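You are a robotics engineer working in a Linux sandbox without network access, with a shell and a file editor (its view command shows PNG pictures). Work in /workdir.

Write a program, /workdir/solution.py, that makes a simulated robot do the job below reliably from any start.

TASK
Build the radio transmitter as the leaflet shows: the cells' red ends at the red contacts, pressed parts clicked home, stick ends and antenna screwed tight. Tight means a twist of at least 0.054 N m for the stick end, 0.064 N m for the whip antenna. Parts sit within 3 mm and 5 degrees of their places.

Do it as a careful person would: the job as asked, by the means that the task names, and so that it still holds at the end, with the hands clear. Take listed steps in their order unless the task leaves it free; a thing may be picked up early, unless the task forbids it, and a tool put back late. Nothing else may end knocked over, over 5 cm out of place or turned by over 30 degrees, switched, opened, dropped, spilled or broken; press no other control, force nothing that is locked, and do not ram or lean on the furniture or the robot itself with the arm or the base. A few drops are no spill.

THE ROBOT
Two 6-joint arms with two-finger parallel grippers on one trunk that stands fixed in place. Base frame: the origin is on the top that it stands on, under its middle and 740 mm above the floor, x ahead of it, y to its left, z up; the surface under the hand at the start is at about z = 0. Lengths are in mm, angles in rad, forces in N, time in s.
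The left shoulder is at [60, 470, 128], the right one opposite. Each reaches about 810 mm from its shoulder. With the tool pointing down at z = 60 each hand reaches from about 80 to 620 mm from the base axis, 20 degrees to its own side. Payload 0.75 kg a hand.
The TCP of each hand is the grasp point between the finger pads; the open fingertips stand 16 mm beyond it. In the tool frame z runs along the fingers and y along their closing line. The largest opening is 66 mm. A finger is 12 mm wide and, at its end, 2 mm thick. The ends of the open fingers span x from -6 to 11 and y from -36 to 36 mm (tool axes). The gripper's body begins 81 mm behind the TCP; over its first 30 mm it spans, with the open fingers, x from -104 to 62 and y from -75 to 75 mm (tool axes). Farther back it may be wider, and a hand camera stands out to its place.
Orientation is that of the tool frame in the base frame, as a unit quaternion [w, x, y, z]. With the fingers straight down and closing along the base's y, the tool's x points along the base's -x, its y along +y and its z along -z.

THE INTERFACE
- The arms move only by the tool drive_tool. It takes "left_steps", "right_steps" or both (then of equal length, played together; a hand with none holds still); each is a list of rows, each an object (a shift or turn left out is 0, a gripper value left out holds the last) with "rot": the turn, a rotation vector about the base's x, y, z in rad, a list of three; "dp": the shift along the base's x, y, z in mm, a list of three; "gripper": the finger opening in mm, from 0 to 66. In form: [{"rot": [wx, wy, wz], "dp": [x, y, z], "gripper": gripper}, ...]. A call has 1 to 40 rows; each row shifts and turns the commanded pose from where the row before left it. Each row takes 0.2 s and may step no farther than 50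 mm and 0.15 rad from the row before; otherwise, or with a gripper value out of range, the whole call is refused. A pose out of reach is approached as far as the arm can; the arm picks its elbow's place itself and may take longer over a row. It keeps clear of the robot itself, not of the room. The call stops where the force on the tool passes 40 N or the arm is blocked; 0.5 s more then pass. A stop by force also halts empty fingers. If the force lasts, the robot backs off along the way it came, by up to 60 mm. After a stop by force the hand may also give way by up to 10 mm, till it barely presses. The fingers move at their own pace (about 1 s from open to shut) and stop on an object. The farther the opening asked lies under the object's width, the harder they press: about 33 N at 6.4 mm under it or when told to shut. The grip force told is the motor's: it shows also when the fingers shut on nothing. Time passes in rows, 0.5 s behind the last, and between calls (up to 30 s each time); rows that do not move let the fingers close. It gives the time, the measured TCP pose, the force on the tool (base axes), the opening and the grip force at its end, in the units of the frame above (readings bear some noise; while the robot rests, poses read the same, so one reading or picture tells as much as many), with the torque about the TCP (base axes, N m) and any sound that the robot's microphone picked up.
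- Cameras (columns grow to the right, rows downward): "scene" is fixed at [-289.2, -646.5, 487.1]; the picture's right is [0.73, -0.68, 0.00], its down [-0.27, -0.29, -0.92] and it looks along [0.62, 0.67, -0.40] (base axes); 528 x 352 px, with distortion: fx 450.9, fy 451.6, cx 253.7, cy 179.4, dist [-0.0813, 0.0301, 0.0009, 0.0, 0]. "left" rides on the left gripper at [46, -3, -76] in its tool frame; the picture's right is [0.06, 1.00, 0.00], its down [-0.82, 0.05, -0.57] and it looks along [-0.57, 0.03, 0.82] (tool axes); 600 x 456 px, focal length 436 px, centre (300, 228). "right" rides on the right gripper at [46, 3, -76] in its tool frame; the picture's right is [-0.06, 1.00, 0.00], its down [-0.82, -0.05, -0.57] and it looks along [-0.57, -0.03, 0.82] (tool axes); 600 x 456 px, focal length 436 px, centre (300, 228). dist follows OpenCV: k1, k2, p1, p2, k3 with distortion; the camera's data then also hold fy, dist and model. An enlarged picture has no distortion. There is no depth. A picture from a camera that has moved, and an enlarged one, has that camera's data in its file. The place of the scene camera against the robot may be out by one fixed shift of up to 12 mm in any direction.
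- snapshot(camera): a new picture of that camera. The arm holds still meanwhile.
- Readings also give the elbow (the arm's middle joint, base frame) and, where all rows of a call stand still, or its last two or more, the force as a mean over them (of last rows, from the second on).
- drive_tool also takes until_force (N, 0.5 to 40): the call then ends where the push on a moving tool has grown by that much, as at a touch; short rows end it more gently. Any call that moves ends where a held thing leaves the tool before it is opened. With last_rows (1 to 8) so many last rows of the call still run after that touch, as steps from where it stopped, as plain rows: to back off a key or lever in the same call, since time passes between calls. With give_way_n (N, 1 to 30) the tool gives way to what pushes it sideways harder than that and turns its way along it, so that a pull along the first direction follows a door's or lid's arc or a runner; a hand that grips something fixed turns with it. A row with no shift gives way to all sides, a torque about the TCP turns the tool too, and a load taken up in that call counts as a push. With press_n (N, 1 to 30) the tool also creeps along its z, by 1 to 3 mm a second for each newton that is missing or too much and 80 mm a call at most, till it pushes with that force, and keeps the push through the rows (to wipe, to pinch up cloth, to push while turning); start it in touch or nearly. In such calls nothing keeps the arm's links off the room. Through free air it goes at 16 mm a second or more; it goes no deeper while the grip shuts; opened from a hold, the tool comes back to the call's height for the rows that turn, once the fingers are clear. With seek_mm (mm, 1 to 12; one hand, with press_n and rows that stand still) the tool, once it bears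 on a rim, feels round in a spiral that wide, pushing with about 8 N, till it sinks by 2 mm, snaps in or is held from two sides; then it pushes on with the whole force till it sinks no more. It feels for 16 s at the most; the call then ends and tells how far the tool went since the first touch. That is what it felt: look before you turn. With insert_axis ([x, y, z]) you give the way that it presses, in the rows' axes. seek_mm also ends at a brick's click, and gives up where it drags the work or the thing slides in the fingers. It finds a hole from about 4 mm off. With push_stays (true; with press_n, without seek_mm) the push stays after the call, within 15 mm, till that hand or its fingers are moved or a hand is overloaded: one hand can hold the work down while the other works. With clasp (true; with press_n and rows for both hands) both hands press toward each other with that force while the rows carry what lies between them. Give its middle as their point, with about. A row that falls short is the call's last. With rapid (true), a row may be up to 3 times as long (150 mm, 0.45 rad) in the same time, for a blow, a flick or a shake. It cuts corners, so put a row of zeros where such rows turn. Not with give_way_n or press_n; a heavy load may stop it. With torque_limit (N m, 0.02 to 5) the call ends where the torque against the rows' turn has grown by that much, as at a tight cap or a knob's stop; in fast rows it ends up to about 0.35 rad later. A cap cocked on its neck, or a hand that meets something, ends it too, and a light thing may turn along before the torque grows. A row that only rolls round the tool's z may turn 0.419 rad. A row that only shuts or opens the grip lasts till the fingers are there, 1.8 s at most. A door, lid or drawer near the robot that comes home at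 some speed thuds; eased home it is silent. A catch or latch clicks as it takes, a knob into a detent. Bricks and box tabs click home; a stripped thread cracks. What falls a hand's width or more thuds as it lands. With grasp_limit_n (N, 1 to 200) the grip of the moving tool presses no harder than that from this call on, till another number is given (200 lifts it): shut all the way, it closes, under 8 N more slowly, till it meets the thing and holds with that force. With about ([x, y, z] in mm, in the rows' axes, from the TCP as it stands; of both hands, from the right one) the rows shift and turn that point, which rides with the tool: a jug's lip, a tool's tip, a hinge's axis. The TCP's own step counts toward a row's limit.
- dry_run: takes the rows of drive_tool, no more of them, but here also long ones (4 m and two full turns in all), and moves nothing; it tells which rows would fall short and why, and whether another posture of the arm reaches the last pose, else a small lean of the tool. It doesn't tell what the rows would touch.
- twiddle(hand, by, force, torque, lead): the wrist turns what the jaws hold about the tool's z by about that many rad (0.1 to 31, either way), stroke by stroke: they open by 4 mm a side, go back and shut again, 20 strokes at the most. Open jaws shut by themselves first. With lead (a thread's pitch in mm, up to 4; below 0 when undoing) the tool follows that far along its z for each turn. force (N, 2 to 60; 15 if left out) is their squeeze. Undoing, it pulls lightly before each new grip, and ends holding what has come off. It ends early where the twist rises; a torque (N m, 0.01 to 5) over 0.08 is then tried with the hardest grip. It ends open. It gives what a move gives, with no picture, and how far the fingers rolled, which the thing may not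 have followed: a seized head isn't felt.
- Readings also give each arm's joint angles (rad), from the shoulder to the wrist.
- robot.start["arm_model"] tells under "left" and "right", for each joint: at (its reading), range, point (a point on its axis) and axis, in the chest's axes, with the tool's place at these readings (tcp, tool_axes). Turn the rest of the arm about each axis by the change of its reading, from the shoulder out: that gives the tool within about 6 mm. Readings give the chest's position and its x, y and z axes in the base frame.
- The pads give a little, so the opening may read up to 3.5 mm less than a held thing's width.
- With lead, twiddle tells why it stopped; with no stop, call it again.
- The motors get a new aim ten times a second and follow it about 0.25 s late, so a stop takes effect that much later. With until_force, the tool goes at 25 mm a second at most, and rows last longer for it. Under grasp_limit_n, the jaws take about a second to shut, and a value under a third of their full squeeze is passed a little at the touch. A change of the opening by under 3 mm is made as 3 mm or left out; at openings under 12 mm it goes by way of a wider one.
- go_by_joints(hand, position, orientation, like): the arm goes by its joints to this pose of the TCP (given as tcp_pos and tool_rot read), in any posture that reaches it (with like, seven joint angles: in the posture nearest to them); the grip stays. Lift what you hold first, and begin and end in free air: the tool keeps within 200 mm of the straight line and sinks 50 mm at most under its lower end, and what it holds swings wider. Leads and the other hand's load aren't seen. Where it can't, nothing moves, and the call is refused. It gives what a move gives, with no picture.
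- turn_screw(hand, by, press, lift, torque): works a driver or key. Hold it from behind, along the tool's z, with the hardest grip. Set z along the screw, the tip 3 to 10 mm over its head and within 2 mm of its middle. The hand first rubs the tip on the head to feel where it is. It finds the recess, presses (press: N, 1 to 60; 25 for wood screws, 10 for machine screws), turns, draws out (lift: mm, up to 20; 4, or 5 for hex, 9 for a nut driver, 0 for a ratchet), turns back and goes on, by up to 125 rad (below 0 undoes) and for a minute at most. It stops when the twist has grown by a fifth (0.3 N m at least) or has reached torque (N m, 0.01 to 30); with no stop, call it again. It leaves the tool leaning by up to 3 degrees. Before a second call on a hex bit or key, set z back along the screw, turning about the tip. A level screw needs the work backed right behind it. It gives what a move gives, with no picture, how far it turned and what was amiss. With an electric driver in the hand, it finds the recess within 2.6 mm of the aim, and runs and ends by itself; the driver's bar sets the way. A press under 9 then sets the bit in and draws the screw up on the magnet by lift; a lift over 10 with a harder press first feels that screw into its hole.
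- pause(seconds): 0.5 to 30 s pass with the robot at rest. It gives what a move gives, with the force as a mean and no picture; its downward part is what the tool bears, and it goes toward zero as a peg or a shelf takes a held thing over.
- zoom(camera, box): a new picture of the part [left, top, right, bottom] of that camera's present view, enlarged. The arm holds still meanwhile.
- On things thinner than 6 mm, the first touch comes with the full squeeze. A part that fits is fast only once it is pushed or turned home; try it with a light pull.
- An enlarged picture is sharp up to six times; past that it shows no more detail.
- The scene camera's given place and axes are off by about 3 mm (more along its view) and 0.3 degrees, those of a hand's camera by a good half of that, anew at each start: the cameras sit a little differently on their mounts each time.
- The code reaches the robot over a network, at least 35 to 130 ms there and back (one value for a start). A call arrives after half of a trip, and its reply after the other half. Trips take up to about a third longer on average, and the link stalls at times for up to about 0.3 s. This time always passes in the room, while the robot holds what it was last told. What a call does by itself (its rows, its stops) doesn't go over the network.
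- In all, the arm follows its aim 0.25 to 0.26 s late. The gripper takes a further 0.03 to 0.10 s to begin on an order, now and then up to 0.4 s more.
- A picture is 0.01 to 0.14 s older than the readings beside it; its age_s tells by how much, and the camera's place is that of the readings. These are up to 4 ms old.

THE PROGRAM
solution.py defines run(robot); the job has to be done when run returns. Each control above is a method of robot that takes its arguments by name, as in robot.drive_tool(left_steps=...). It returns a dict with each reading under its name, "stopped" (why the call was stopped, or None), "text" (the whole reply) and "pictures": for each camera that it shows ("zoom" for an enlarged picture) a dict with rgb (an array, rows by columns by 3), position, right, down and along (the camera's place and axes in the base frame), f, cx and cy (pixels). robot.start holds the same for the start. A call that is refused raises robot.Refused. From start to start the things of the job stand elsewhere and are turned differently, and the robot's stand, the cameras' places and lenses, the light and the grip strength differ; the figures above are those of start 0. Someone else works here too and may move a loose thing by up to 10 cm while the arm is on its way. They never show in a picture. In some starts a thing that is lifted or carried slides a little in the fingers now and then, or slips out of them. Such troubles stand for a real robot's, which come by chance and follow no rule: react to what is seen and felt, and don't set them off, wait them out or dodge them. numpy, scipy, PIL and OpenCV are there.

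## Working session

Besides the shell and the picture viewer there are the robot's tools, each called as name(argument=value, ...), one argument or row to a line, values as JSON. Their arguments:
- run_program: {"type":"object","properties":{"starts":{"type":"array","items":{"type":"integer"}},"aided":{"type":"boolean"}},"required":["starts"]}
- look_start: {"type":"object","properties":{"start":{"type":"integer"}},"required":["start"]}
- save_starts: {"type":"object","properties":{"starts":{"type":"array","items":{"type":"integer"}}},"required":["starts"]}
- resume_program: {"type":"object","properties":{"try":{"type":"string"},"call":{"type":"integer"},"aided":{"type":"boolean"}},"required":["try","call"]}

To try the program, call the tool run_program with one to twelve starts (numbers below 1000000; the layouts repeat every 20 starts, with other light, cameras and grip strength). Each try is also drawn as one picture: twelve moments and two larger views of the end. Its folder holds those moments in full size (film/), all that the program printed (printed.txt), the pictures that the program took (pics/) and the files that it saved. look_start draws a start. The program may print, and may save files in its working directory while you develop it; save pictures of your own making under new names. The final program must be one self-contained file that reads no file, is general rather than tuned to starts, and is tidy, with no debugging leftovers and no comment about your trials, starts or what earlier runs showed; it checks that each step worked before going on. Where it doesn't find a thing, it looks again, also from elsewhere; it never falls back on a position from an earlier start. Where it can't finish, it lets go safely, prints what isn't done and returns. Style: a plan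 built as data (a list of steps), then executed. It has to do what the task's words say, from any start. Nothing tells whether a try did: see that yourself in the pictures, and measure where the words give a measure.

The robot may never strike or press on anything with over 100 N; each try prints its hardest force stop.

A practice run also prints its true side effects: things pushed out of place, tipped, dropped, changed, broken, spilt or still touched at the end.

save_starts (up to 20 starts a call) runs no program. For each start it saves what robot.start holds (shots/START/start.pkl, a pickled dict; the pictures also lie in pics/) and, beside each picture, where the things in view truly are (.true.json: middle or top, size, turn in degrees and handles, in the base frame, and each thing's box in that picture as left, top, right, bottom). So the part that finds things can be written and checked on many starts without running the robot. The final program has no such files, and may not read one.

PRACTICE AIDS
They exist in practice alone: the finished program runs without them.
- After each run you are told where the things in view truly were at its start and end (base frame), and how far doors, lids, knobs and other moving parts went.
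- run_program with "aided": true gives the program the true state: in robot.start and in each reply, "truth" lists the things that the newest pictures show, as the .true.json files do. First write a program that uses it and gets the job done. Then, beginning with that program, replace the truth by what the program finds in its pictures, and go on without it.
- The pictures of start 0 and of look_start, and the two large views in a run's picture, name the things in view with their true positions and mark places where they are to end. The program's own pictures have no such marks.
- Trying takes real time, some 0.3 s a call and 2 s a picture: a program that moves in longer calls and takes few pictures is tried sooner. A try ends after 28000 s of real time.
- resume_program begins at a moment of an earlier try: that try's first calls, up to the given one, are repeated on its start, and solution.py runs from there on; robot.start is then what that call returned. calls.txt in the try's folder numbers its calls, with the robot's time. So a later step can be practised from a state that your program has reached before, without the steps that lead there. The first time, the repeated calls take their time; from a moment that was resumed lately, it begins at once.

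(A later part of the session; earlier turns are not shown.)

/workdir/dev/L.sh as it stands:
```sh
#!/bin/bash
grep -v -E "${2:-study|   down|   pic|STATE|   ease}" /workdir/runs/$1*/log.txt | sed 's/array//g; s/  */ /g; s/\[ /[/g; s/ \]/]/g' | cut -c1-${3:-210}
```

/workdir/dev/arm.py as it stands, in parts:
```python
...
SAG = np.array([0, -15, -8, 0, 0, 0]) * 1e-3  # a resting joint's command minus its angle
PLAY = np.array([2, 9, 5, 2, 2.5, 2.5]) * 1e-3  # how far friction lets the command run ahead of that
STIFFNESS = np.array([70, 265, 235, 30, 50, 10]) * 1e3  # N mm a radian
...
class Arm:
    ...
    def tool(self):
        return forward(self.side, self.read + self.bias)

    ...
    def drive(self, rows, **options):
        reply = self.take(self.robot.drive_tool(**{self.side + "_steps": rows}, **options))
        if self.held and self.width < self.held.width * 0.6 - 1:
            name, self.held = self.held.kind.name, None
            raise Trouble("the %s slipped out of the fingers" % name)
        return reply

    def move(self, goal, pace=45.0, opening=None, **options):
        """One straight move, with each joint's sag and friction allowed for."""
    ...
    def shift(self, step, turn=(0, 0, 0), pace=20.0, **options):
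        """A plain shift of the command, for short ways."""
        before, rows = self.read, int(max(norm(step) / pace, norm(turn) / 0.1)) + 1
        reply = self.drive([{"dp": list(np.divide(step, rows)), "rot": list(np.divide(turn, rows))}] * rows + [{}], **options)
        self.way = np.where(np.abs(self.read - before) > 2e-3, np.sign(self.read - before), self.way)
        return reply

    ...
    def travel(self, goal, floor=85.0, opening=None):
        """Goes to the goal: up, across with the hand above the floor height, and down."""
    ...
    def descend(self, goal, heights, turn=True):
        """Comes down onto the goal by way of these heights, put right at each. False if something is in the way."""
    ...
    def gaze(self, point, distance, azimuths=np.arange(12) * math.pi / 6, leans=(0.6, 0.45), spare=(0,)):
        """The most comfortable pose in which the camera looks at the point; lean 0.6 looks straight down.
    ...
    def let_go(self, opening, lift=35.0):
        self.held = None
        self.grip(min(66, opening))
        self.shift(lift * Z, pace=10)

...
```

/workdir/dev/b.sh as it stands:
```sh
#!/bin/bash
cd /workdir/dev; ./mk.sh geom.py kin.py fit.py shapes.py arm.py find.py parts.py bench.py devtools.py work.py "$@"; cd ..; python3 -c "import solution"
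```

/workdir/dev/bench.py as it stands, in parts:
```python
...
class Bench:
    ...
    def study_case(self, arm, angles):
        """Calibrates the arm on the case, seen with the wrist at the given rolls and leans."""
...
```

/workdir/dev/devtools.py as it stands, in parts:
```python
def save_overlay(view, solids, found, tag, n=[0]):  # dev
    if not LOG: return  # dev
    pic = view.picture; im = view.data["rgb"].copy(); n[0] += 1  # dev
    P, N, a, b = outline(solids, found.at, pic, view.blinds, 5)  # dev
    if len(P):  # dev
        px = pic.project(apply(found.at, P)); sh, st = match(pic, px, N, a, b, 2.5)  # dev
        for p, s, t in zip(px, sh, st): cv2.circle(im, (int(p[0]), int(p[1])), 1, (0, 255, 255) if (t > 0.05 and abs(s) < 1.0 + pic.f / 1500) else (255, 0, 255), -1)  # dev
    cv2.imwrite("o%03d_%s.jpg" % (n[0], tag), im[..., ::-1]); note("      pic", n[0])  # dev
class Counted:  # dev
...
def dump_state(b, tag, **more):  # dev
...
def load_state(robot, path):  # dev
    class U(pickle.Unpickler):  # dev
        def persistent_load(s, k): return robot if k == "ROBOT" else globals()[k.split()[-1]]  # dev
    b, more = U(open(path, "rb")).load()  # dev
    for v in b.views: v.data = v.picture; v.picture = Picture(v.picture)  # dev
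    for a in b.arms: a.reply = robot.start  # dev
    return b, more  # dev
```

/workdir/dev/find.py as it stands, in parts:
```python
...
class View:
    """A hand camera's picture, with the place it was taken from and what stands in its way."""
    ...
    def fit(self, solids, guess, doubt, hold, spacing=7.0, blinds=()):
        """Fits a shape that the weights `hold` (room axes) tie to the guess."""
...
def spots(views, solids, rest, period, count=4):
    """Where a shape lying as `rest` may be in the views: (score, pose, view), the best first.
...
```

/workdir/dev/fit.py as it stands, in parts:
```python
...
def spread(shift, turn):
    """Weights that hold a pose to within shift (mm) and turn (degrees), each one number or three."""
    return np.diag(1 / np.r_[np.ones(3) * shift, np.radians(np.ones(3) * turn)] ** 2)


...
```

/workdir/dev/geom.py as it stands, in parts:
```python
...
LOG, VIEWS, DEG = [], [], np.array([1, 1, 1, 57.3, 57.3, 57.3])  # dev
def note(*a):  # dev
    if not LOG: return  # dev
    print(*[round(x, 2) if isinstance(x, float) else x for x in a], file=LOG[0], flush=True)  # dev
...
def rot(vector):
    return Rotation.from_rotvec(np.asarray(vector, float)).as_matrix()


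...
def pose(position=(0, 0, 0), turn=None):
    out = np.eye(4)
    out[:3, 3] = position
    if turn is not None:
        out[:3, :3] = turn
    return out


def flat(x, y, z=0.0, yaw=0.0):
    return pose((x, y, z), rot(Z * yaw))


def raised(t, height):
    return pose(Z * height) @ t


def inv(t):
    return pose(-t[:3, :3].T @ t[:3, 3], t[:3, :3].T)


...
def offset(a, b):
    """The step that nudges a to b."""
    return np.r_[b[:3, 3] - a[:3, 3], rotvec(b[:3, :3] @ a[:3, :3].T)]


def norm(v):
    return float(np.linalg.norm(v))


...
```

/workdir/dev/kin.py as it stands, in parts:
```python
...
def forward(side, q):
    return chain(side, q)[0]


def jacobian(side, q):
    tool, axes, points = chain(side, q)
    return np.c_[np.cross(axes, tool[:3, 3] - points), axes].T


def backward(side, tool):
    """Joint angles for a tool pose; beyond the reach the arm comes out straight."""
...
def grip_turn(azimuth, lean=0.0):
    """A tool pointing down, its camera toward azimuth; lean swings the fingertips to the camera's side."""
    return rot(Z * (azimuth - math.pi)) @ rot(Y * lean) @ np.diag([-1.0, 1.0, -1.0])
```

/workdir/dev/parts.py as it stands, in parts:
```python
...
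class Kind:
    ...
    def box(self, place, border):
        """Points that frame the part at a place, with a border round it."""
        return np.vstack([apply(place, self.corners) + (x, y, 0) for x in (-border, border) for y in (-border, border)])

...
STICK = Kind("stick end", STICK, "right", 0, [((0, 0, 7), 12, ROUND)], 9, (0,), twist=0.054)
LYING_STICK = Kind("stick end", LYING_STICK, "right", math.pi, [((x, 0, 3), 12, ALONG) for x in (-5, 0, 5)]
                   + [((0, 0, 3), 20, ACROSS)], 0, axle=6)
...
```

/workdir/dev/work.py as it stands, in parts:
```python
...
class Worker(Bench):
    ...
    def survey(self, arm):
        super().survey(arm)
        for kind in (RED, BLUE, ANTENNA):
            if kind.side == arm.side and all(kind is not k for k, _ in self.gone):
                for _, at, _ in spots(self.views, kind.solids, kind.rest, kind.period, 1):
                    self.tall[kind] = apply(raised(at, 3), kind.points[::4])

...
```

resume_program(
  try="024_start0",
  call=536,
  aided=true,
)

```text
start 0: the program ran to its end; ended at 889 s after 106 calls; force stops 0; side effects: none; picture: runs/025_start0/film.png
truly, at the start (base frame, mm): transmitter case middle [273.0, 32.0, 22.0], turned 84.0 degrees; red gimbal middle [395.0, -198.0, 28.0], turned -90.0 degrees; blue gimbal middle [318.0, -327.0, 28.0], turned 140.0 degrees; face plate middle [303.0, 302.0, 19.0], turned -74.0 degrees; screen middle [181.0, 314.0, 12.0], turned -74.0 degrees; radio module middle [225.0, 193.0, 14.0], turned 120.0 degrees; stick end middle [325.0, -185.0, 16.0], turned -90.0 degrees; trim knob middle [238.0, -260.0, 13.0], turned 175.0 degrees; round cell middle [169.0, -178.0, 9.0], turned 76.0 degrees; stick end middle [341.0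, -229.0, 12.0], turned -171.0 degrees; trim knob middle [433.0, -356.0, 13.0], turned -27.0 degrees; round cell middle [166.0, -311.0, 9.0], turned -83.0 degrees; whip antenna middle [395.0, -344.0, 40.0], turned -90.0 degrees; transmitter leaflet middle [562.0, -17.0, 133.0], turned -90.0 degrees; gimbal tray middle [325.0, -263.0, 8.0], turned -90.0 degrees; face plate tray middle [268.0, 292.0, 7.0], turned -74.0 degrees
truly, at the end (base frame, mm): transmitter case middle [253.0, -39.0, 22.0], turned 97.0 degrees; red gimbal middle [240.0, -91.0, 28.0], turned 7.0 degrees; blue gimbal middle [227.0, 8.0, 28.0], turned 7.0 degrees; face plate middle [253.0, -39.0, 36.0], turned 97.0 degrees; screen middle [289.0, -35.0, 39.0], turned -84.0 degrees; stick end middle [240.0, -91.0, 54.0], turned -176.0 degrees; trim knob middle [209.0, -119.0, 43.0], turned 178.0 degrees; stick end middle [336.0, -231.0, 11.0], turned 153.0 degrees; trim knob middle [191.0, 28.0, 43.0], turned 74.0 degrees; whip antenna middle [393.0, -346.0, 40.0], turned -89.0 degrees; gimbal tray middle [323.0, -267.0, 8.0], turned -89.0 degrees; face plate tray middle [268.0, 292.0, 7.0], turned -74.0 degrees; transmitter leaflet middle [562.0, -17.0, 133.0], turned -90.0 degrees
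```

```bash
cd /workdir; dev/L.sh 025 "study|   pic" 300 | tail -120
```

```text
time: 720.9
left_tcp_pos: [259.1, 427.2, 213.3]
left_tool_rot: [0.014, 0.015, 0.999, -0.042]
left_contact_force: [-0.3, 0.1, -0.1]
left_torque: [-0.02, 0.02, 0.03]
left_width: 63.8
left_finger_force: 0.1
left_joint angles: [0.133, -0.545, 0.0, 2.126, 0.08, 1.524, 0.099]
left_elbow: [-44.0, 483.9, 415.0]
right_tcp_pos: [235.1, -82.5, 65.4]
right_tool_rot: [0.008, 0.228, 0.973, -0.025]
right_contact_force: [-0.4, -1.5, 5.8]
right_torque: [-0.09, -0.1, 0.01]
right_width: 11.2
right_finger_force: 33.0
right_joint angles: [1.157, 0.358, 0.0, 1.635, -0.024, 1.194, 1.627]
right_elbow: [125.1, -322.9, 387.8]
right joints allow a turn about the tool's z of: [1.396, -4.538]
chest position: [0.2, -0.1, 127.9]
chest axes: [[1.0, 0.0, 0.0], [0.0, 1.0, 0.0], [0.0, 0.0, 1.0]]
stops so far: 1, the hardest at 40 N
[('trans', [250.0, -26.0, 22.0], 88.0, 0), ('stick', [228.0, -76.0, 54.0], -116.0, 0), ('stick', [336.0, -231.0, 11.0], 153.0, 90)]
back [-1.24 -0.3 -0.52] [1.16 0.36 1.64 -0.02 1.2 -2.16] [('trans', [250.0, -26.0, 22.0], 88.0, 0), ('stick', [228.0, -75.0, 54.0], -116.0, 0), ('stick', [336.0, -231.0, 11.0], 153.0, 90)]
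shut 11.4 13.5 [-0.17, 0.06, 0.0]
 -1.77 [-0.83 0.03 0.63] [1.4 5.1 0.6] [-0.14, 0.09, 0.01] 11.4 [('trans', [250.0, -26.0, 22.0], 88.0, 0), ('stick', [228.0, -75.0, 55.0], -138.0, 1), ('stick', [336.0, -231.0, 11.0], 153.0, 90)]
 -1.36 [-0.81 0.55 0.79] [0. 0.5 0.6] [0.18, -0.05, -0.01] 11.4 
 -0.97 [-1.14 0.11 1.18] [-1. -0.9 0.2] [0.14, -0.1, 0.02] 11.4 [('trans', [250.0, -26.0, 22.0], 88.0, 0), ('stick', [228.0, -75.0, 55.0], 178.0, 0), ('stick', [336.0, -231.0, 11.0], 153.0, 90)]
 -0.57 [-1. 0.63 1.19] [1.6 3.6 0.4] [0.09, -0.05, 0.03] 10.9 
 -0.17 [-0.64 0.92 1.99] [-0.1 -2. 0.8] [0.15, -0.15, 0.05] 10.9 [('trans', [250.0, -26.0, 22.0], 88.0, 0), ('stick', [228.0, -75.0, 56.0], 143.0, 0), ('stick', [336.0, -231.0, 11.0], 153.0, 90)]
 0.24 [-0.5 0.4 2.38] [-0.7 -1.7 -3.] [0.22, -0.09, 0.01] 10.9 
 0.64 [-0.67 0.42 2.43] [0.2 -1.4 -2.6] [0.06, 0.0, -0.03] 10.9 [('trans', [250.0, -26.0, 22.0], 88.0, 0), ('stick', [228.0, -75.0, 56.0], 97.0, 0), ('stick', [336.0, -231.0, 11.0], 153.0, 90)]
 1.03 [-0.57 0.75 2.44] [0.9 0.6 -3.4] [-0.06, -0.07, 0.06] 10.9 
 1.43 [-1.14 1.02 2.23] [-0.6 0. -3.4] [0.01, -0.01, 0.04] 10.9 [('trans', [250.0, -26.0, 22.0], 87.0, 0), ('stick', [227.0, -74.0, 56.0], 52.0, 0), ('stick', [336.0, -231.0, 11.0], 153.0, 90)]
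 1.83 [-1.34 0.79 2.4] [0. 0.3 -2.6] [-0.05, -0.13, 0.04] 10.9 
 2.23 [-1.63 0.83 2.4] [0.5 1.5 -3.5] [-0.09, -0.02, 0.06] 10.9 [('trans', [250.0, -26.0, 22.0], 87.0, 0), ('stick', [227.0, -74.0, 56.0], 6.0, 0), ('stick', [336.0, -231.0, 11.0], 153.0, 90)]
back [0.92 1.86 2.72] [1.16 0.36 1.63 -0.02 1.19 -2.16] [('trans', [250.0, -26.0, 22.0], 87.0, 0), ('stick', [227.0, -74.0, 54.0], 7.0, 0), ('stick', [336.0, -231.0, 11.0], 153.0, 90)]
shut 11.1 13.1 [0.05, -0.14, 0.06]
 -1.77 [2.99 1.02 2.5] [-0.8 -2.1 0.2] [0.05, -0.04, 0.01] 9.4 [('trans', [250.0, -26.0, 22.0], 87.0, 0), ('stick', [226.0, -73.0, 54.0], -14.0, 1), ('stick', [336.0, -231.0, 11.0], 153.0, 90)]
 SAID right stopped in row 6 (right hand): the held thing left the tool; the commanded pose is now the measured one
 -1.37 [7.36 -0.59 2.25] [-0.2 -0.2 -0.1] [-0.01, -0.06, 0.01] 0.0 
 -0.98 [8.58 -1.8 1.86] [-1.9 -2.3 -1.] [0.11, -0.1, 0.02] 0.0 [('trans', [249.0, -25.0, 22.0], 86.0, 0), ('stick', [225.0, -71.0, 55.0], 1.0, 3), ('stick', [336.0, -231.0, 11.0], 153.0, 90)]
 -0.57 [9.33 -2.64 1.78] [1.5 -0.5 2.2] [-0.08, 0.02, 0.03] 0.0 
 -0.18 [8.22 -1.05 1.68] [0.6 3. 0.2] [-0.2, 0.04, 0.03] 0.0 [('trans', [249.0, -25.0, 22.0], 86.0, 0), ('stick', [225.0, -73.0, 54.0], 22.0, 0), ('stick', [336.0, -231.0, 11.0], 153.0, 90)]
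 0.23 [8.38 -1.01 0.68] [1.2 -0.6 -0.6] [0.1, -0.11, 0.05] 0.0 
 0.61 [9.51 -1.98 0.77] [1.4 -0.9 3.2] [0.08, 0.02, 0.07] 0.0 [('trans', [249.0, -24.0, 22.0], 86.0, 0), ('stick', [226.0, -70.0, 55.0], 27.0, 4), ('stick', [336.0, -231.0, 11.0], 153.0, 90)]
 1.01 [9.81 -3.91 0.6] [2.1 0.1 4.1] [-0.09, 0.16, 0.07] 0.0 
 1.41 [10.2 -3.59 0.37] [1.9 0.8 1.6] [-0.1, 0.09, 0.03] 0.0 [('trans', [249.0, -21.0, 22.0], 85.0, 0), ('stick', [225.0, -66.0, 55.0], 66.0, 4), ('stick', [336.0, -231.0, 11.0], 153.0, 90)]
 1.83 [9.71 -2.15 0.61] [2.8 2.4 -1.3] [-0.04, 0.0, 0.06] 0.0 
 2.22 [9.59 -2.89 0.57] [0. -1.2 -1.1] [0.08, -0.06, 0.07] 0.0 [('trans', [249.0, -21.0, 22.0], 85.0, 0), ('stick', [225.0, -66.0, 55.0], 86.0, 4), ('stick', [336.0, -231.0, 11.0], 153.0, 90)]
back [-3.45 3.89 -0.38] [1.17 0.36 1.64 -0.03 1.18 -2.15] [('trans', [245.0, -28.0, 22.0], 86.0, 0), ('stick', [222.0, -76.0, 54.0], -174.0, 0), ('stick', [336.0, -231.0, 11.0], 153.0, 90)]
 SAID right stopped in row 2 (right hand): the held thing left the tool; the commanded pose is now the measured one
shut 0.0 20.8 [-0.1, 0.02, -0.03]
 -1.76 [3.83 0.82 -0.47] [0.3 -1.4 0.] [0.13, -0.05, 0.07] 0.0 [('trans', [245.0, -28.0, 22.0], 86.0, 0), ('stick', [219.0, -76.0, 55.0], -169.0, 2), ('stick', [336.0, -231.0, 11.0], 153.0, 90)]
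 -1.36 [7.09 -0.87 -0.67] [3.3 2.2 1.5] [0.16, 0.0, 0.02] 0.0 
 -0.96 [8.21 -2.04 -0.78] [3.7 0.5 1.3] [0.06, 0.09, 0.04] 0.0 [('trans', [245.0, -28.0, 22.0], 86.0, 0), ('stick', [221.0, -74.0, 55.0], -149.0, 4), ('stick', [336.0, -231.0, 11.0], 153.0, 90)]
 -0.55 [4.27 0.71 -0.92] [1.6 1.9 -0.2] [-0.09, 0.0, 0.03] 0.0 
 -0.16 [5.32 0.27 -0.94] [4.2 4.3 2.] [-0.16, 0.11, -0.01] 0.0 [('trans', [245.0, -28.0, 22.0], 86.0, 0), ('stick', [220.0, -75.0, 55.0], -146.0, 1), ('stick', [336.0, -231.0, 11.0], 153.0, 90)]
 0.24 [7. -0.82 -0.73] [3.1 1.7 2.7] [0.01, 0.09, 0.01] 0.0 
 0.64 [8.34 -2.55 -0.87] [1.8 -3.5 2.6] [-0.03, -0.03, 0.13] 0.0 [('trans', [244.0, -27.0, 22.0], 85.0, 0), ('stick', [220.0, -73.0, 55.0], -128.0, 4), ('stick', [336.0, -231.0, 11.0], 153.0, 90)]
 1.06 [5.45 0.39 -0.81] [0.8 0.4 0.7] [0.01, -0.06, 0.04] 0.0 
 1.46 [4.98 0.39 -0.59] [1.6 0.4 0.2] [0.0, 0.05, 0.03] 0.0 [('trans', [244.0, -27.0, 22.0], 85.0, 0), ('stick', [217.0, -74.0, 55.0], -32.0, 8), ('stick', [336.0, -231.0, 11.0], 153.0, 90)]
 1.86 [7.21 -0.46 -0.52] [2.2 -2.2 1.7] [-0.02, 0.11, 0.03] 0.0 
 2.26 [3.72 1.57 -0.6] [1.8 3.6 1.6] [-0.12, 0.12, 0.01] 0.0 [('trans', [244.0, -27.0, 22.0], 85.0, 0), ('stick', [219.0, -74.0, 54.0], 53.0, 4), ('stick', [336.0, -231.0, 11.0], 153.0, 90)]
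back [-18.66 0.48 -2.02] [1.19 0.35 1.67 -0.01 1.18 -2.14] [('trans', [245.0, -40.0, 22.0], 93.0, 0), ('stick', [231.0, -91.0, 55.0], -24.0, 4), ('stick', [336.0, -231.0, 11.0], 153.0, 90)]
shut 0.0 25.5 [0.1, -0.14, 0.02]
 -1.76 [-10.56 -2.12 -0.78] [1.5 3.6 -0.1] [-0.19, 0.01, 0.06] 0.0 [('trans', [246.0, -40.0, 22.0], 93.0, 0), ('stick', [228.0, -93.0, 55.0], -38.0, 1), ('stick', [336.0, -231.0, 11.0], 153.0, 90)]
 -1.36 [-10.51 -1.4 0.02] [0.6 -1.1 -0.2] [0.16, -0.12, 0.04] 0.0 
 -0.96 [-10.68 -2.1 0.16] [-0.8 -1. 0.4] [0.03, 0.0, -0.02] 0.0 [('trans', [245.0, -40.0, 22.0], 93.0, 0), ('stick', [229.0, -92.0, 54.0], -22.0, 0), ('stick', [336.0, -231.0, 11.0], 153.0, 90)]
 -0.56 [-10.73 -1.91 0.12] [1.4 1.5 0.6] [-0.01, -0.06, 0.04] 0.0 
 -0.16 [-10.55 -2.28 0.54] [-0.6 -2.9 -0.3] [0.17, -0.07, 0.03] 0.0 [('trans', [245.0, -41.0, 22.0], 93.0, 0), ('stick', [228.0, -92.0, 54.0], -17.0, 0), ('stick', [336.0, -231.0, 11.0], 153.0, 90)]
 0.24 [-10.52 -2.38 0.58] [-1.5 -3.6 0.3] [0.18, -0.01, -0.02] 0.0 
 0.65 [-10.21 -2.57 0.56] [-0.3 -1.3 -0.1] [0.16, -0.01, -0.01] 0.0 [('trans', [245.0, -41.0, 22.0], 93.0, 0), ('stick', [228.0, -92.0, 54.0], -17.0, 0), ('stick', [336.0, -231.0, 11.0], 153.0, 90)]
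 1.05 [-10.67 -3.03 0.68] [-2.4 -5.4 -0.8] [0.17, -0.05, 0.04] 0.0 
 1.45 [-10.92 -2.72 0.67] [-0.6 -1.2 0.4] [-0.16, 0.0, 0.04] 0.0 [('trans', [245.0, -41.0, 22.0], 93.0, 0), ('stick', [228.0, -92.0, 54.0], -17.0, 0), ('stick', [336.0, -231.0, 11.0], 153.0, 90)]
 1.85 [-11.2 -2.69 0.69] [-1.6 -5.9 -0.4] [0.11, -0.07, 0.03] 0.0 
 2.25 [-10.98 -3.06 0.76] [-1.6 -4.5 0.8] [0.0, 0.0, 0.03] 0.0 [('trans', [245.0, -41.0, 22.0], 93.0, 0), ('stick', [228.0, -92.0, 54.0], -17.0, 0), ('stick', [336.0, -231.0, 11.0], 153.0, 90)]
back [-6.23 1.99 1.02] [1.17 0.36 1.63 -0.02 1.2 -2.13] [('trans', [253.0, -39.0, 22.0], 97.0, 0), ('stick', [242.0, -91.0, 55.0], -161.0, 4), ('stick', [336.0, -231.0, 11.0], 153.0, 90)]
shut 0.0 25.5 [-0.11, -0.07, 0.03]
 -1.76 [1.06 1. 1.16] [-2.2 -4.1 0.1] [-0.03, -0.08, 0.02] 0.0 [('trans', [253.0, -39.0, 22.0], 97.0, 0), ('stick', [240.0, -91.0, 54.0], -176.0, 0), ('stick', [336.0, -231.0, 11.0], 153.0, 90)]
 -1.36 [0.92 1.15 1.22] [-1.8 -5.6 -0.6] [0.04, -0.06, 0.05] 0.0 
 -0.96 [0.51 1.1 1.47] [-0.1 -1.1 1.4] [-0.2, -0.01, 0.05] 0.0 [('trans', [253.0, -39.0, 22.0], 97.0, 0), ('stick', [240.0, -91.0, 54.0], -176.0, 0), ('stick', [336.0, -231.0, 11.0], 153.0, 90)]
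 -0.56 [0.48 1.23 1.01] [-0.7 -3.7 -0.1] [-0.02, -0.04, 0.07] 0.0 
 -0.16 [0.22 0.98 1.21] [-0.9 -3.2 0.5] [-0.05, -0.04, 0.03] 0.0 [('trans', [253.0, -39.0, 22.0], 97.0, 0), ('stick', [240.0, -91.0, 54.0], -176.0, 0), ('stick', [336.0, -231.0, 11.0], 153.0, 90)]
 0.24 [1.22 1.86 1.19] [-2.5 -4.5 0.6] [0.13, 0.0, -0.01] 0.0 
 0.64 [1.69 1.51 1.11] [-1.8 -2.2 0.8] [-0.03, -0.03, 0.02] 0.0 [('trans', [253.0, -39.0, 22.0], 97.0, 0), ('stick', [240.0, -91.0, 54.0], -176.0, 0), ('stick', [336.0, -231.0, 11.0], 153.0, 90)]
 1.04 [1.5 1.3 0.8] [-1.8 -3.5 0.] [0.15, 0.02, -0.04] 0.0 
 1.43 [0.41 1.5 1.04] [-2.4 -2.8 0.7] [-0.11, -0.03, 0.04] 0.0 [('trans', [253.0, -39.0, 22.0], 97.0, 0), ('stick', [240.0, -91.0, 54.0], -176.0, 0), ('stick', [336.0, -231.0, 11.0], 153.0, 90)]
 1.84 [0.29 1.26 1.13] [-1.2 -3. 0.2] [-0.12, -0.04, 0.04] 0.0 
 2.24 [0.57 1.3 1.16] [-2. -3.8 0.7] [0.03, 0.01, 0.04] 0.0 [('trans', [253.0, -39.0, 22.0], 97.0, 0), ('stick', [240.0, -91.0, 54.0], -176.0, 0), ('stick', [336.0, -231.0, 11.0], 153.0, 90)]
```

```bash
cd /workdir/dev; cat > e9.py <<'E'
def tr(robot,name):
    robot.snapshot(camera='right'); return [(x['name'][:5],x['centre'],x['yaw'],x['tilt']) for x in robot.last.get('truth',[]) if (name in x['name'] and x['centre'][2]>40) or 'case' in x['name']]
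def at_roll(arm,part,roll,tip):
    t=grip_turn(0); t=t@rot(Z*(roll+arm.bias[5]-backward(arm.side,pose(part.place[:3,3],t))[5]))
    return pose(part.place[:3,3]+tip*Z-t@(3,0,16),t)
def regrip(b,arm,part,roll,tip,F):
    arm.let_go(part.width+12,16); arm.move(raised(at_roll(arm,part,roll,tip),18))
    view=View(arm,part.kind.box(part.place,8)); f=view.fit(part.solids,part.place,2.5,spread((3,3,1),1)); save_overlay(view,part.solids,f,'re')
    note('refit',f.share,offset(part.place,f.place)*DEG); part.place=f.place
    arm.descend(at_roll(arm,part,roll,tip),(11,6,3,0)); arm.drive([{'gripper':0.0},{}],grasp_limit_n=F); part.in_hand=inv(arm.tool)@part.place
    note('shut',arm.width,arm.reply['right_finger_force'],part.in_hand[:3,3])
def lean(arm,F):
    J=jacobian(arm.side,arm.read); s=-J@(J[2]/STIFFNESS)*F; arm.shift(s[:3],s[3:],pace=3); return s
def turn(arm,part,angle,step,s,still=1,**o):
    z=(rot(s[3:])@forward('right',arm.read+SAG+PLAY*arm.way)[:3,:3])[:,2]; n=int(angle/step+.5)
    about=forward('right',arm.read)[:3,:3]@np.r_[part.in_hand[0,3],0,0]
    r=arm.drive([{'rot':list(z*step)}]*n+[{}]*still,about=list(about),**o); part.place=pose((arm.tool@part.in_hand)[:3,3]); return r
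def run(robot):
    robot=Counted(robot); LOG.append(open('log.txt','w')); t=time.time()
    try:
        b,more=load_state(robot,'/workdir/runs/024_start0/state_stic.pkl'); arm=b.right; goal=more['goal']; part=arm.held; part.place=pose((arm.tool@part.in_hand)[:3,3]); tight=False
        for stroke in range(7):
            regrip(b,arm,part,-2.7,3,12); s=lean(arm,4); note('leaned',arm.tool[:3,3],arm.force,tr(robot,'stick'))
            for k in range(5):
                r=turn(arm,part,1.05,.15,s,3,torque_limit=.05); note('  ',arm.read[5],arm.tool[:3,3],arm.force,r['right_torque'],arm.width,tr(robot,'stick'))
                if r['stopped']: tight=True; break
            if tight: break
            arm.shift(-s[:3],-s[3:])
        dump_state(b,'tight',part=part)
        for F in(12,20,200):
            regrip(b,arm,part,-2.,3,F); s=lean(arm,4)
            for k in range(12):
                r=turn(arm,part,.05,.025,s,0); t1=r['right_torque'][2]; r=arm.drive([{}]*5); note('  ',arm.read[5],arm.force,t1,r['right_torque'][2],arm.width,tr(robot,'stick'))
            arm.shift(-s[:3],-s[3:])
    except Exception: note(traceback.format_exc())
E
./b.sh e9.py
```

```text
(no output)
```

resume_program(
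  try="024_start0",
  call=536,
  aided=true,
)

```text
start 0: the program ran to its end; ended at 986 s after 222 calls; force stops 0; side effects: kr stick1 is still touched; picture: runs/026_start0/film.png
truly, at the start (base frame, mm): transmitter case middle [273.0, 32.0, 22.0], turned 84.0 degrees; red gimbal middle [395.0, -198.0, 28.0], turned -90.0 degrees; blue gimbal middle [318.0, -327.0, 28.0], turned 140.0 degrees; face plate middle [303.0, 302.0, 19.0], turned -74.0 degrees; screen middle [181.0, 314.0, 12.0], turned -74.0 degrees; radio module middle [225.0, 193.0, 14.0], turned 120.0 degrees; stick end middle [325.0, -185.0, 16.0], turned -90.0 degrees; trim knob middle [238.0, -260.0, 13.0], turned 175.0 degrees; round cell middle [169.0, -178.0, 9.0], turned 76.0 degrees; stick end middle [341.0, -229.0, 12.0], turned -171.0 degrees; trim knob middle [433.0, -356.0, 13.0], turned -27.0 degrees; round cell middle [166.0, -311.0, 9.0], turned -83.0 degrees; whip antenna middle [395.0, -344.0, 40.0], turned -90.0 degrees; transmitter leaflet middle [562.0, -17.0, 133.0], turned -90.0 degrees; gimbal tray middle [325.0, -263.0, 8.0], turned -90.0 degrees; face plate tray middle [268.0, 292.0, 7.0], turned -74.0 degrees
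truly, at the end (base frame, mm): transmitter case middle [250.0, -27.0, 22.0], turned 87.0 degrees; red gimbal middle [228.0, -77.0, 29.0], turned -4.0 degrees; blue gimbal middle [233.0, 24.0, 28.0], turned -3.0 degrees; face plate middle [250.0, -27.0, 36.0], turned 87.0 degrees; screen middle [286.0, -29.0, 39.0], turned -93.0 degrees; stick end middle [228.0, -78.0, 53.0], turned -117.0 degrees; trim knob middle [193.0, -99.0, 43.0], turned 169.0 degrees; stick end middle [336.0, -231.0, 11.0], turned 153.0 degrees; trim knob middle [199.0, 49.0, 43.0], turned 64.0 degrees; whip antenna middle [393.0, -346.0, 40.0], turned -89.0 degrees; gimbal tray middle [323.0, -267.0, 8.0], turned -89.0 degrees; face plate tray middle [268.0, 292.0, 7.0], turned -74.0 degrees; transmitter leaflet middle [562.0, -17.0, 133.0], turned -90.0 degrees
```

```bash
cd /workdir; dev/L.sh 026 "study|   pic|   down" 300 | sed "s/'//g" | tail -120
```

```text
refit 0.78 [-0.57 -0.14 0.07 -0.21 -0.27 -0.]
shut 10.9 15.9 [3.16 -0.66 18.88]
leaned [229.13 -74.61 61.81] [-1.6 -2.6 2.9] [(trans, [250.0, -26.0, 22.0], 88.0, 0), (stick, [229.0, -76.0, 54.0], -115.0, 1)]
 -1.66 [228.14 -70.6 61.93] [-1.8 -3.4 3.9] [0.15, -0.16, 0.07] 10.9 [(trans, [250.0, -26.0, 22.0], 88.0, 0), (stick, [229.0, -76.0, 54.0], -174.0, 1)]
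 -0.61 [231.01 -68.05 62.13] [-2.3 -2.2 4.7] [0.12, -0.14, 0.06] 10.9 [(trans, [250.0, -26.0, 22.0], 88.0, 0), (stick, [229.0, -77.0, 54.0], 125.0, 2)]
 0.43 [235.36 -68.39 61.5] [0.5 3.9 5.8] [-0.09, -0.04, 0.02] 10.9 [(trans, [250.0, -26.0, 22.0], 88.0, 0), (stick, [228.0, -76.0, 54.0], 65.0, 0)]
 1.47 [236.38 -72.43 60.81] [0.9 3.6 9.8] [-0.2, 0.08, 0.04] 10.9 [(trans, [250.0, -26.0, 22.0], 88.0, 0), (stick, [228.0, -75.0, 54.0], 5.0, 0)]
 2.52 [233.45 -74.61 60.55] [0.6 3.3 7.1] [-0.07, 0.06, 0.04] 10.9 [(trans, [250.0, -26.0, 22.0], 88.0, 0), (stick, [229.0, -75.0, 53.0], -55.0, 0)]
refit 0.79 [-0.98 -0.43 0.03 -0.04 -0.53 0.01]
shut 11.4 10.7 [2.8 -0.31 18.61]
leaned [228.92 -74.42 60.22] [0. 1.8 6.3] [(trans, [250.0, -26.0, 22.0], 88.0, 0), (stick, [229.0, -76.0, 54.0], -55.0, 0)]
 -1.66 [227.51 -70.89 59.77] [-0.3 1.8 7.] [-0.12, -0.05, 0.07] 11.4 [(trans, [250.0, -26.0, 22.0], 88.0, 0), (stick, [228.0, -76.0, 54.0], -117.0, 1)]
 -0.62 [230.85 -69.3 59.71] [-0.4 -3. 4.8] [0.18, -0.16, 0.1] 10.7 [(trans, [250.0, -26.0, 22.0], 88.0, 0), (stick, [228.0, -77.0, 54.0], 172.0, 2)]
 0.42 [234.26 -70.37 59.76] [0.9 2.8 4.9] [-0.04, -0.05, 0.02] 10.7 [(trans, [250.0, -26.0, 22.0], 88.0, 0), (stick, [228.0, -77.0, 54.0], 112.0, 2)]
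 1.46 [235.3 -72.31 58.59] [3.5 6.3 8.5] [-0.18, 0.08, 0.01] 10.8 [(trans, [250.0, -26.0, 22.0], 88.0, 0), (stick, [228.0, -76.0, 53.0], 51.0, 0)]
 2.51 [232.54 -74.9 58.32] [-0.5 0.9 4.2] [0.2, -0.15, 0.04] 10.7 [(trans, [250.0, -26.0, 22.0], 88.0, 0), (stick, [228.0, -76.0, 53.0], -9.0, 0)]
refit 0.69 [-0.66 -0.56 0.23 0.3 -0.63 -0.01]
shut 11.4 11.7 [2.6 0.19 18.21]
leaned [228.39 -74.39 58.18] [0.2 0.2 7.8] [(trans, [250.0, -26.0, 22.0], 88.0, 0), (stick, [228.0, -76.0, 53.0], -10.0, 0)]
 -1.66 [226.85 -71.31 57.37] [0.3 0.8 4.2] [0.02, -0.11, 0.05] 11.3 [(trans, [250.0, -26.0, 22.0], 88.0, 0), (stick, [228.0, -77.0, 53.0], -72.0, 2)]
 -0.61 [230.61 -69.36 56.95] [0.6 0.7 4.3] [0.16, -0.14, 0.04] 10.7 [(trans, [250.0, -26.0, 22.0], 88.0, 0), (stick, [228.0, -77.0, 53.0], -143.0, 2)]
 0.43 [233.88 -69.89 56.37] [0.1 -1.4 4.1] [0.21, -0.11, 0.01] 10.7 [(trans, [250.0, -26.0, 22.0], 88.0, 0), (stick, [228.0, -77.0, 53.0], 156.0, 1)]
 1.47 [234.77 -72.7 54.87] [3. 4.9 5.6] [0.05, -0.02, 0.01] 10.8 [(trans, [250.0, -26.0, 22.0], 88.0, 0), (stick, [228.0, -76.0, 52.0], 95.0, 0)]
 2.52 [232.25 -75.18 54.16] [1.9 4.2 4.] [0.1, -0.08, 0.0] 10.7 [(trans, [250.0, -26.0, 22.0], 88.0, 0), (stick, [228.0, -76.0, 52.0], 35.0, 0)]
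refit 0.54 [-2.09 -1.61 0.23 0.1 -0.2 -0.02]
shut 11.4 11.4 [3.05 0.07 18.41]
leaned [227.01 -75.84 54.48] [-2.2 -2.1 7.5] [(trans, [250.0, -26.0, 22.0], 88.0, 0), (stick, [228.0, -76.0, 52.0], 35.0, 0)]
 -1.65 [225.36 -70.14 53.56] [-1.8 -2. 4.2] [0.21, -0.03, 0.01] 11.3 [(trans, [250.0, -26.0, 22.0], 88.0, 0), (stick, [228.0, -77.0, 52.0], -27.0, 1)]
 SAID right stopped in row 4 (right hand): the torque grew by the amount asked; the commanded pose is now the measured one
 -1.23 [226.22 -68.35 54.05] [0.6 1.3 1.2] [-0.13, 0.03, -0.04] 11.3 [(trans, [250.0, -26.0, 22.0], 88.0, 0), (stick, [228.0, -77.0, 53.0], -52.0, 1)]
STATE tight call 81
refit 0.48 [-0.15 -1.26 0.84 0.42 -0.02 0.03]
shut 11.3 13.4 [3.28 0.8 20.83]
 -1.94 [-1.3 -1.6 6.3] 0.03 -0.05 11.2 [(trans, [250.0, -26.0, 22.0], 88.0, 0), (stick, [228.0, -75.0, 52.0], -58.0, 0)]
 -1.9 [-1. -2.1 8.8] 0.0 0.02 10.9 [(trans, [250.0, -26.0, 22.0], 88.0, 0), (stick, [228.0, -75.0, 52.0], -66.0, 0)]
 -1.85 [-1. -1.7 7.2] 0.02 -0.02 10.9 [(trans, [250.0, -26.0, 22.0], 88.0, 0), (stick, [228.0, -75.0, 52.0], -69.0, 0)]
 -1.79 [-0.9 -1.3 7.4] 0.03 -0.03 10.9 [(trans, [250.0, -26.0, 22.0], 88.0, 0), (stick, [228.0, -76.0, 52.0], -73.0, 0)]
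 -1.75 [0.8 -2.4 7.1] 0.02 -0.01 10.9 [(trans, [250.0, -26.0, 22.0], 88.0, 0), (stick, [228.0, -76.0, 52.0], -75.0, 0)]
 -1.7 [-0.6 -2. 6.8] 0.02 -0.04 10.9 [(trans, [250.0, -26.0, 22.0], 88.0, 0), (stick, [228.0, -76.0, 52.0], -79.0, 0)]
 -1.65 [-0.8 -1.9 6.3] 0.02 -0.01 10.9 [(trans, [250.0, -26.0, 22.0], 88.0, 0), (stick, [228.0, -76.0, 52.0], -81.0, 0)]
 -1.6 [-1.3 -1.6 6.] 0.04 -0.03 10.9 [(trans, [250.0, -26.0, 22.0], 88.0, 0), (stick, [228.0, -76.0, 52.0], -84.0, 0)]
 -1.56 [0.3 0.6 8.1] -0.03 0.01 10.9 [(trans, [250.0, -26.0, 22.0], 88.0, 0), (stick, [228.0, -76.0, 52.0], -87.0, 0)]
 -1.51 [-0.8 -3.4 6.] 0.05 0.08 10.9 [(trans, [250.0, -26.0, 22.0], 88.0, 0), (stick, [228.0, -76.0, 52.0], -90.0, 0)]
 -1.46 [-0.8 -2.1 6.4] 0.02 0.02 10.9 [(trans, [250.0, -26.0, 22.0], 88.0, 0), (stick, [228.0, -76.0, 52.0], -94.0, 0)]
 -1.41 [0.2 0.9 7.1] 0.06 0.01 10.9 [(trans, [250.0, -26.0, 22.0], 88.0, 0), (stick, [228.0, -76.0, 52.0], -96.0, 0)]
refit 0.52 [0.6 -0.98 1.21 0.13 -0.21 -0.02]
shut 11.1 19.3 [2.75 0.42 17.25]
 -1.96 [1.1 1.7 6.9] 0.05 0.02 11.1 [(trans, [250.0, -26.0, 22.0], 88.0, 0), (stick, [228.0, -76.0, 52.0], -98.0, 0)]
 -1.92 [0.8 2. 6.9] 0.02 0.07 11.1 [(trans, [250.0, -26.0, 22.0], 88.0, 0), (stick, [228.0, -76.0, 52.0], -101.0, 0)]
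 -1.86 [0.8 3. 7.] 0.09 0.1 11.1 [(trans, [250.0, -27.0, 22.0], 88.0, 0), (stick, [228.0, -76.0, 52.0], -104.0, 0)]
 -1.82 [0.5 1.9 8.1] 0.06 0.06 11.1 [(trans, [250.0, -27.0, 22.0], 88.0, 0), (stick, [228.0, -76.0, 52.0], -106.0, 0)]
 -1.77 [-0.6 -1.7 4.9] 0.16 0.13 11.1 [(trans, [250.0, -27.0, 22.0], 88.0, 0), (stick, [228.0, -76.0, 52.0], -108.0, 1)]
 -1.71 [0.9 2.8 6.3] 0.09 0.14 11.2 [(trans, [250.0, -27.0, 22.0], 88.0, 0), (stick, [228.0, -76.0, 52.0], -111.0, 1)]
 -1.66 [1.6 2.9 6.6] 0.11 0.1 11.2 [(trans, [250.0, -27.0, 22.0], 88.0, 0), (stick, [228.0, -76.0, 52.0], -113.0, 1)]
 -1.61 [1.8 2.5 7.6] 0.07 0.11 11.2 [(trans, [250.0, -27.0, 22.0], 88.0, 0), (stick, [228.0, -77.0, 52.0], -113.0, 1)]
 -1.57 [0.9 2.8 6.8] 0.11 0.1 11.3 [(trans, [250.0, -27.0, 22.0], 88.0, 0), (stick, [228.0, -77.0, 52.0], -113.0, 1)]
 -1.51 [0.4 0.9 5.6] 0.12 0.1 11.3 [(trans, [250.0, -27.0, 22.0], 88.0, 0), (stick, [228.0, -77.0, 52.0], -113.0, 1)]
 -1.47 [0.5 0.3 5.1] 0.09 0.13 11.2 [(trans, [250.0, -27.0, 22.0], 88.0, 0), (stick, [227.0, -77.0, 52.0], -113.0, 1)]
 -1.41 [1.5 3.8 5.7] 0.04 0.09 11.2 [(trans, [250.0, -27.0, 22.0], 88.0, 0), (stick, [227.0, -77.0, 52.0], -113.0, 0)]
refit 0.6 [-0.99 -0.59 1. 0.64 -0.6 0.02]
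shut 10.4 33.3 [2.35 -0.4 18.98]
 -1.96 [0. 1.2 5.6] 0.06 0.05 10.4 [(trans, [250.0, -27.0, 22.0], 88.0, 0), (stick, [228.0, -77.0, 52.0], -113.0, 1)]
 -1.92 [0.8 3. 7.3] 0.1 0.08 10.4 [(trans, [250.0, -27.0, 22.0], 87.0, 0), (stick, [228.0, -76.0, 52.0], -114.0, 0)]
 -1.86 [0.4 3.2 8.6] 0.1 0.07 10.4 [(trans, [250.0, -27.0, 22.0], 87.0, 0), (stick, [228.0, -76.0, 52.0], -117.0, 1)]
 -1.81 [1.5 2.4 8.] 0.14 0.11 10.5 [(trans, [250.0, -27.0, 22.0], 87.0, 0), (stick, [228.0, -76.0, 52.0], -118.0, 1)]
 -1.78 [-0.1 -1.7 4.3] 0.26 0.24 10.5 [(trans, [250.0, -27.0, 22.0], 87.0, 0), (stick, [228.0, -77.0, 52.0], -118.0, 1)]
 -1.72 [2.5 2.9 7.7] 0.23 0.19 10.7 [(trans, [250.0, -27.0, 22.0], 87.0, 0), (stick, [228.0, -77.0, 52.0], -118.0, 1)]
 -1.67 [1.3 3. 6.4] 0.22 0.21 10.8 [(trans, [250.0, -27.0, 22.0], 87.0, 0), (stick, [228.0, -77.0, 52.0], -118.0, 1)]
 -1.62 [2.7 4.5 7.3] 0.24 0.22 10.9 [(trans, [250.0, -27.0, 22.0], 87.0, 0), (stick, [228.0, -76.0, 52.0], -118.0, 1)]
 -1.57 [-0.9 -0.4 4.5] 0.2 0.19 11.1 [(trans, [250.0, -27.0, 22.0], 87.0, 0), (stick, [228.0, -77.0, 52.0], -118.0, 1)]
 -1.51 [0.7 3.8 6.8] 0.12 0.11 11.1 [(trans, [250.0, -27.0, 22.0], 87.0, 0), (stick, [228.0, -77.0, 52.0], -118.0, 1)]
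 -1.46 [1.4 4.2 7.5] 0.16 0.1 11.1 [(trans, [250.0, -27.0, 22.0], 87.0, 0), (stick, [228.0, -77.0, 52.0], -117.0, 2)]
 -1.42 [-0.1 -2.1 4.7] 0.14 0.15 11.1 [(trans, [250.0, -27.0, 22.0], 87.0, 0), (stick, [228.0, -78.0, 53.0], -117.0, 2)]
```

```bash
cd /workdir/dev; cat > e10.py <<'E'
def run(robot):
    robot=Counted(robot); LOG.append(open('log.txt','w')); t=time.time()
    try:
        b=Worker(robot); arm=b.right
        b.study_case(arm,[(1.5,.5),(-1.5,.5),(0,.1),(2.4,.1),(-2.4,.1)]); b.survey(arm)
        out=dict(views=[(v.arm.side,v.data,v.eye) for v in b.views],cal={a.side:(a.bias,a.mount,a.read_mount) for a in b.arms},case=b.case,truth=robot.start.get('truth'),zooms=[])
        C=[s for k in(LYING_STICK,STICK) for s in spots(b.views,k.solids,k.rest,k.period,5)]
        P=[at[:3,3] for _,at,_ in C]; T=[np.array(x['centre'])+(5,4,0) for x in robot.start['truth'] if x['name']=='stick end']; done=[]
        for p in T+P:
            if any(norm((p-d)[:2])<12 for d in done): continue
            done.append(p); goal=arm.gaze(np.r_[p[:2],12],180,spare=(0,50,100))
            if goal is None: continue
            arm.travel(goal); v=View(arm,LYING_STICK.box(flat(*p[:2],3),18)); out['zooms'].append((p,v.data,v.eye,arm.width,robot.last['truth']))
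        pickle.dump(out,open('shots.pkl','wb'))
    except Exception: note(traceback.format_exc())
E
./b.sh e10.py; cat t_parts.py | head -30
```

```text
from bench import *
from dbg import *
import time,sys
class FA:
    def __init__(s,side,cal): s.side=side; s.bias,s.mount,s.read_mount=cal
class FV(View):
    eye=None
    def __init__(v,data,eye,arm,width=66):
        v.picture=Picture(data); v.eye=eye; v.arm=arm; v.data=data; v.blinds=[([f],inv(arm.mount)@flat(0,s*(width/2-1.5),1.5)) for f,s in zip(FINGERS,(1,-1))]
def loadviews(f):
    D=load(f); A={s:FA(s,D['cal'][s]) for s in D['cal']}; V=[FV(d,e,A[s]) for s,d,e in D['views']]
    for v in V: v.case=D['case']; v.blinds.append((CASE_BOX,inv(v.eye)@v.case))
    return D,V
```

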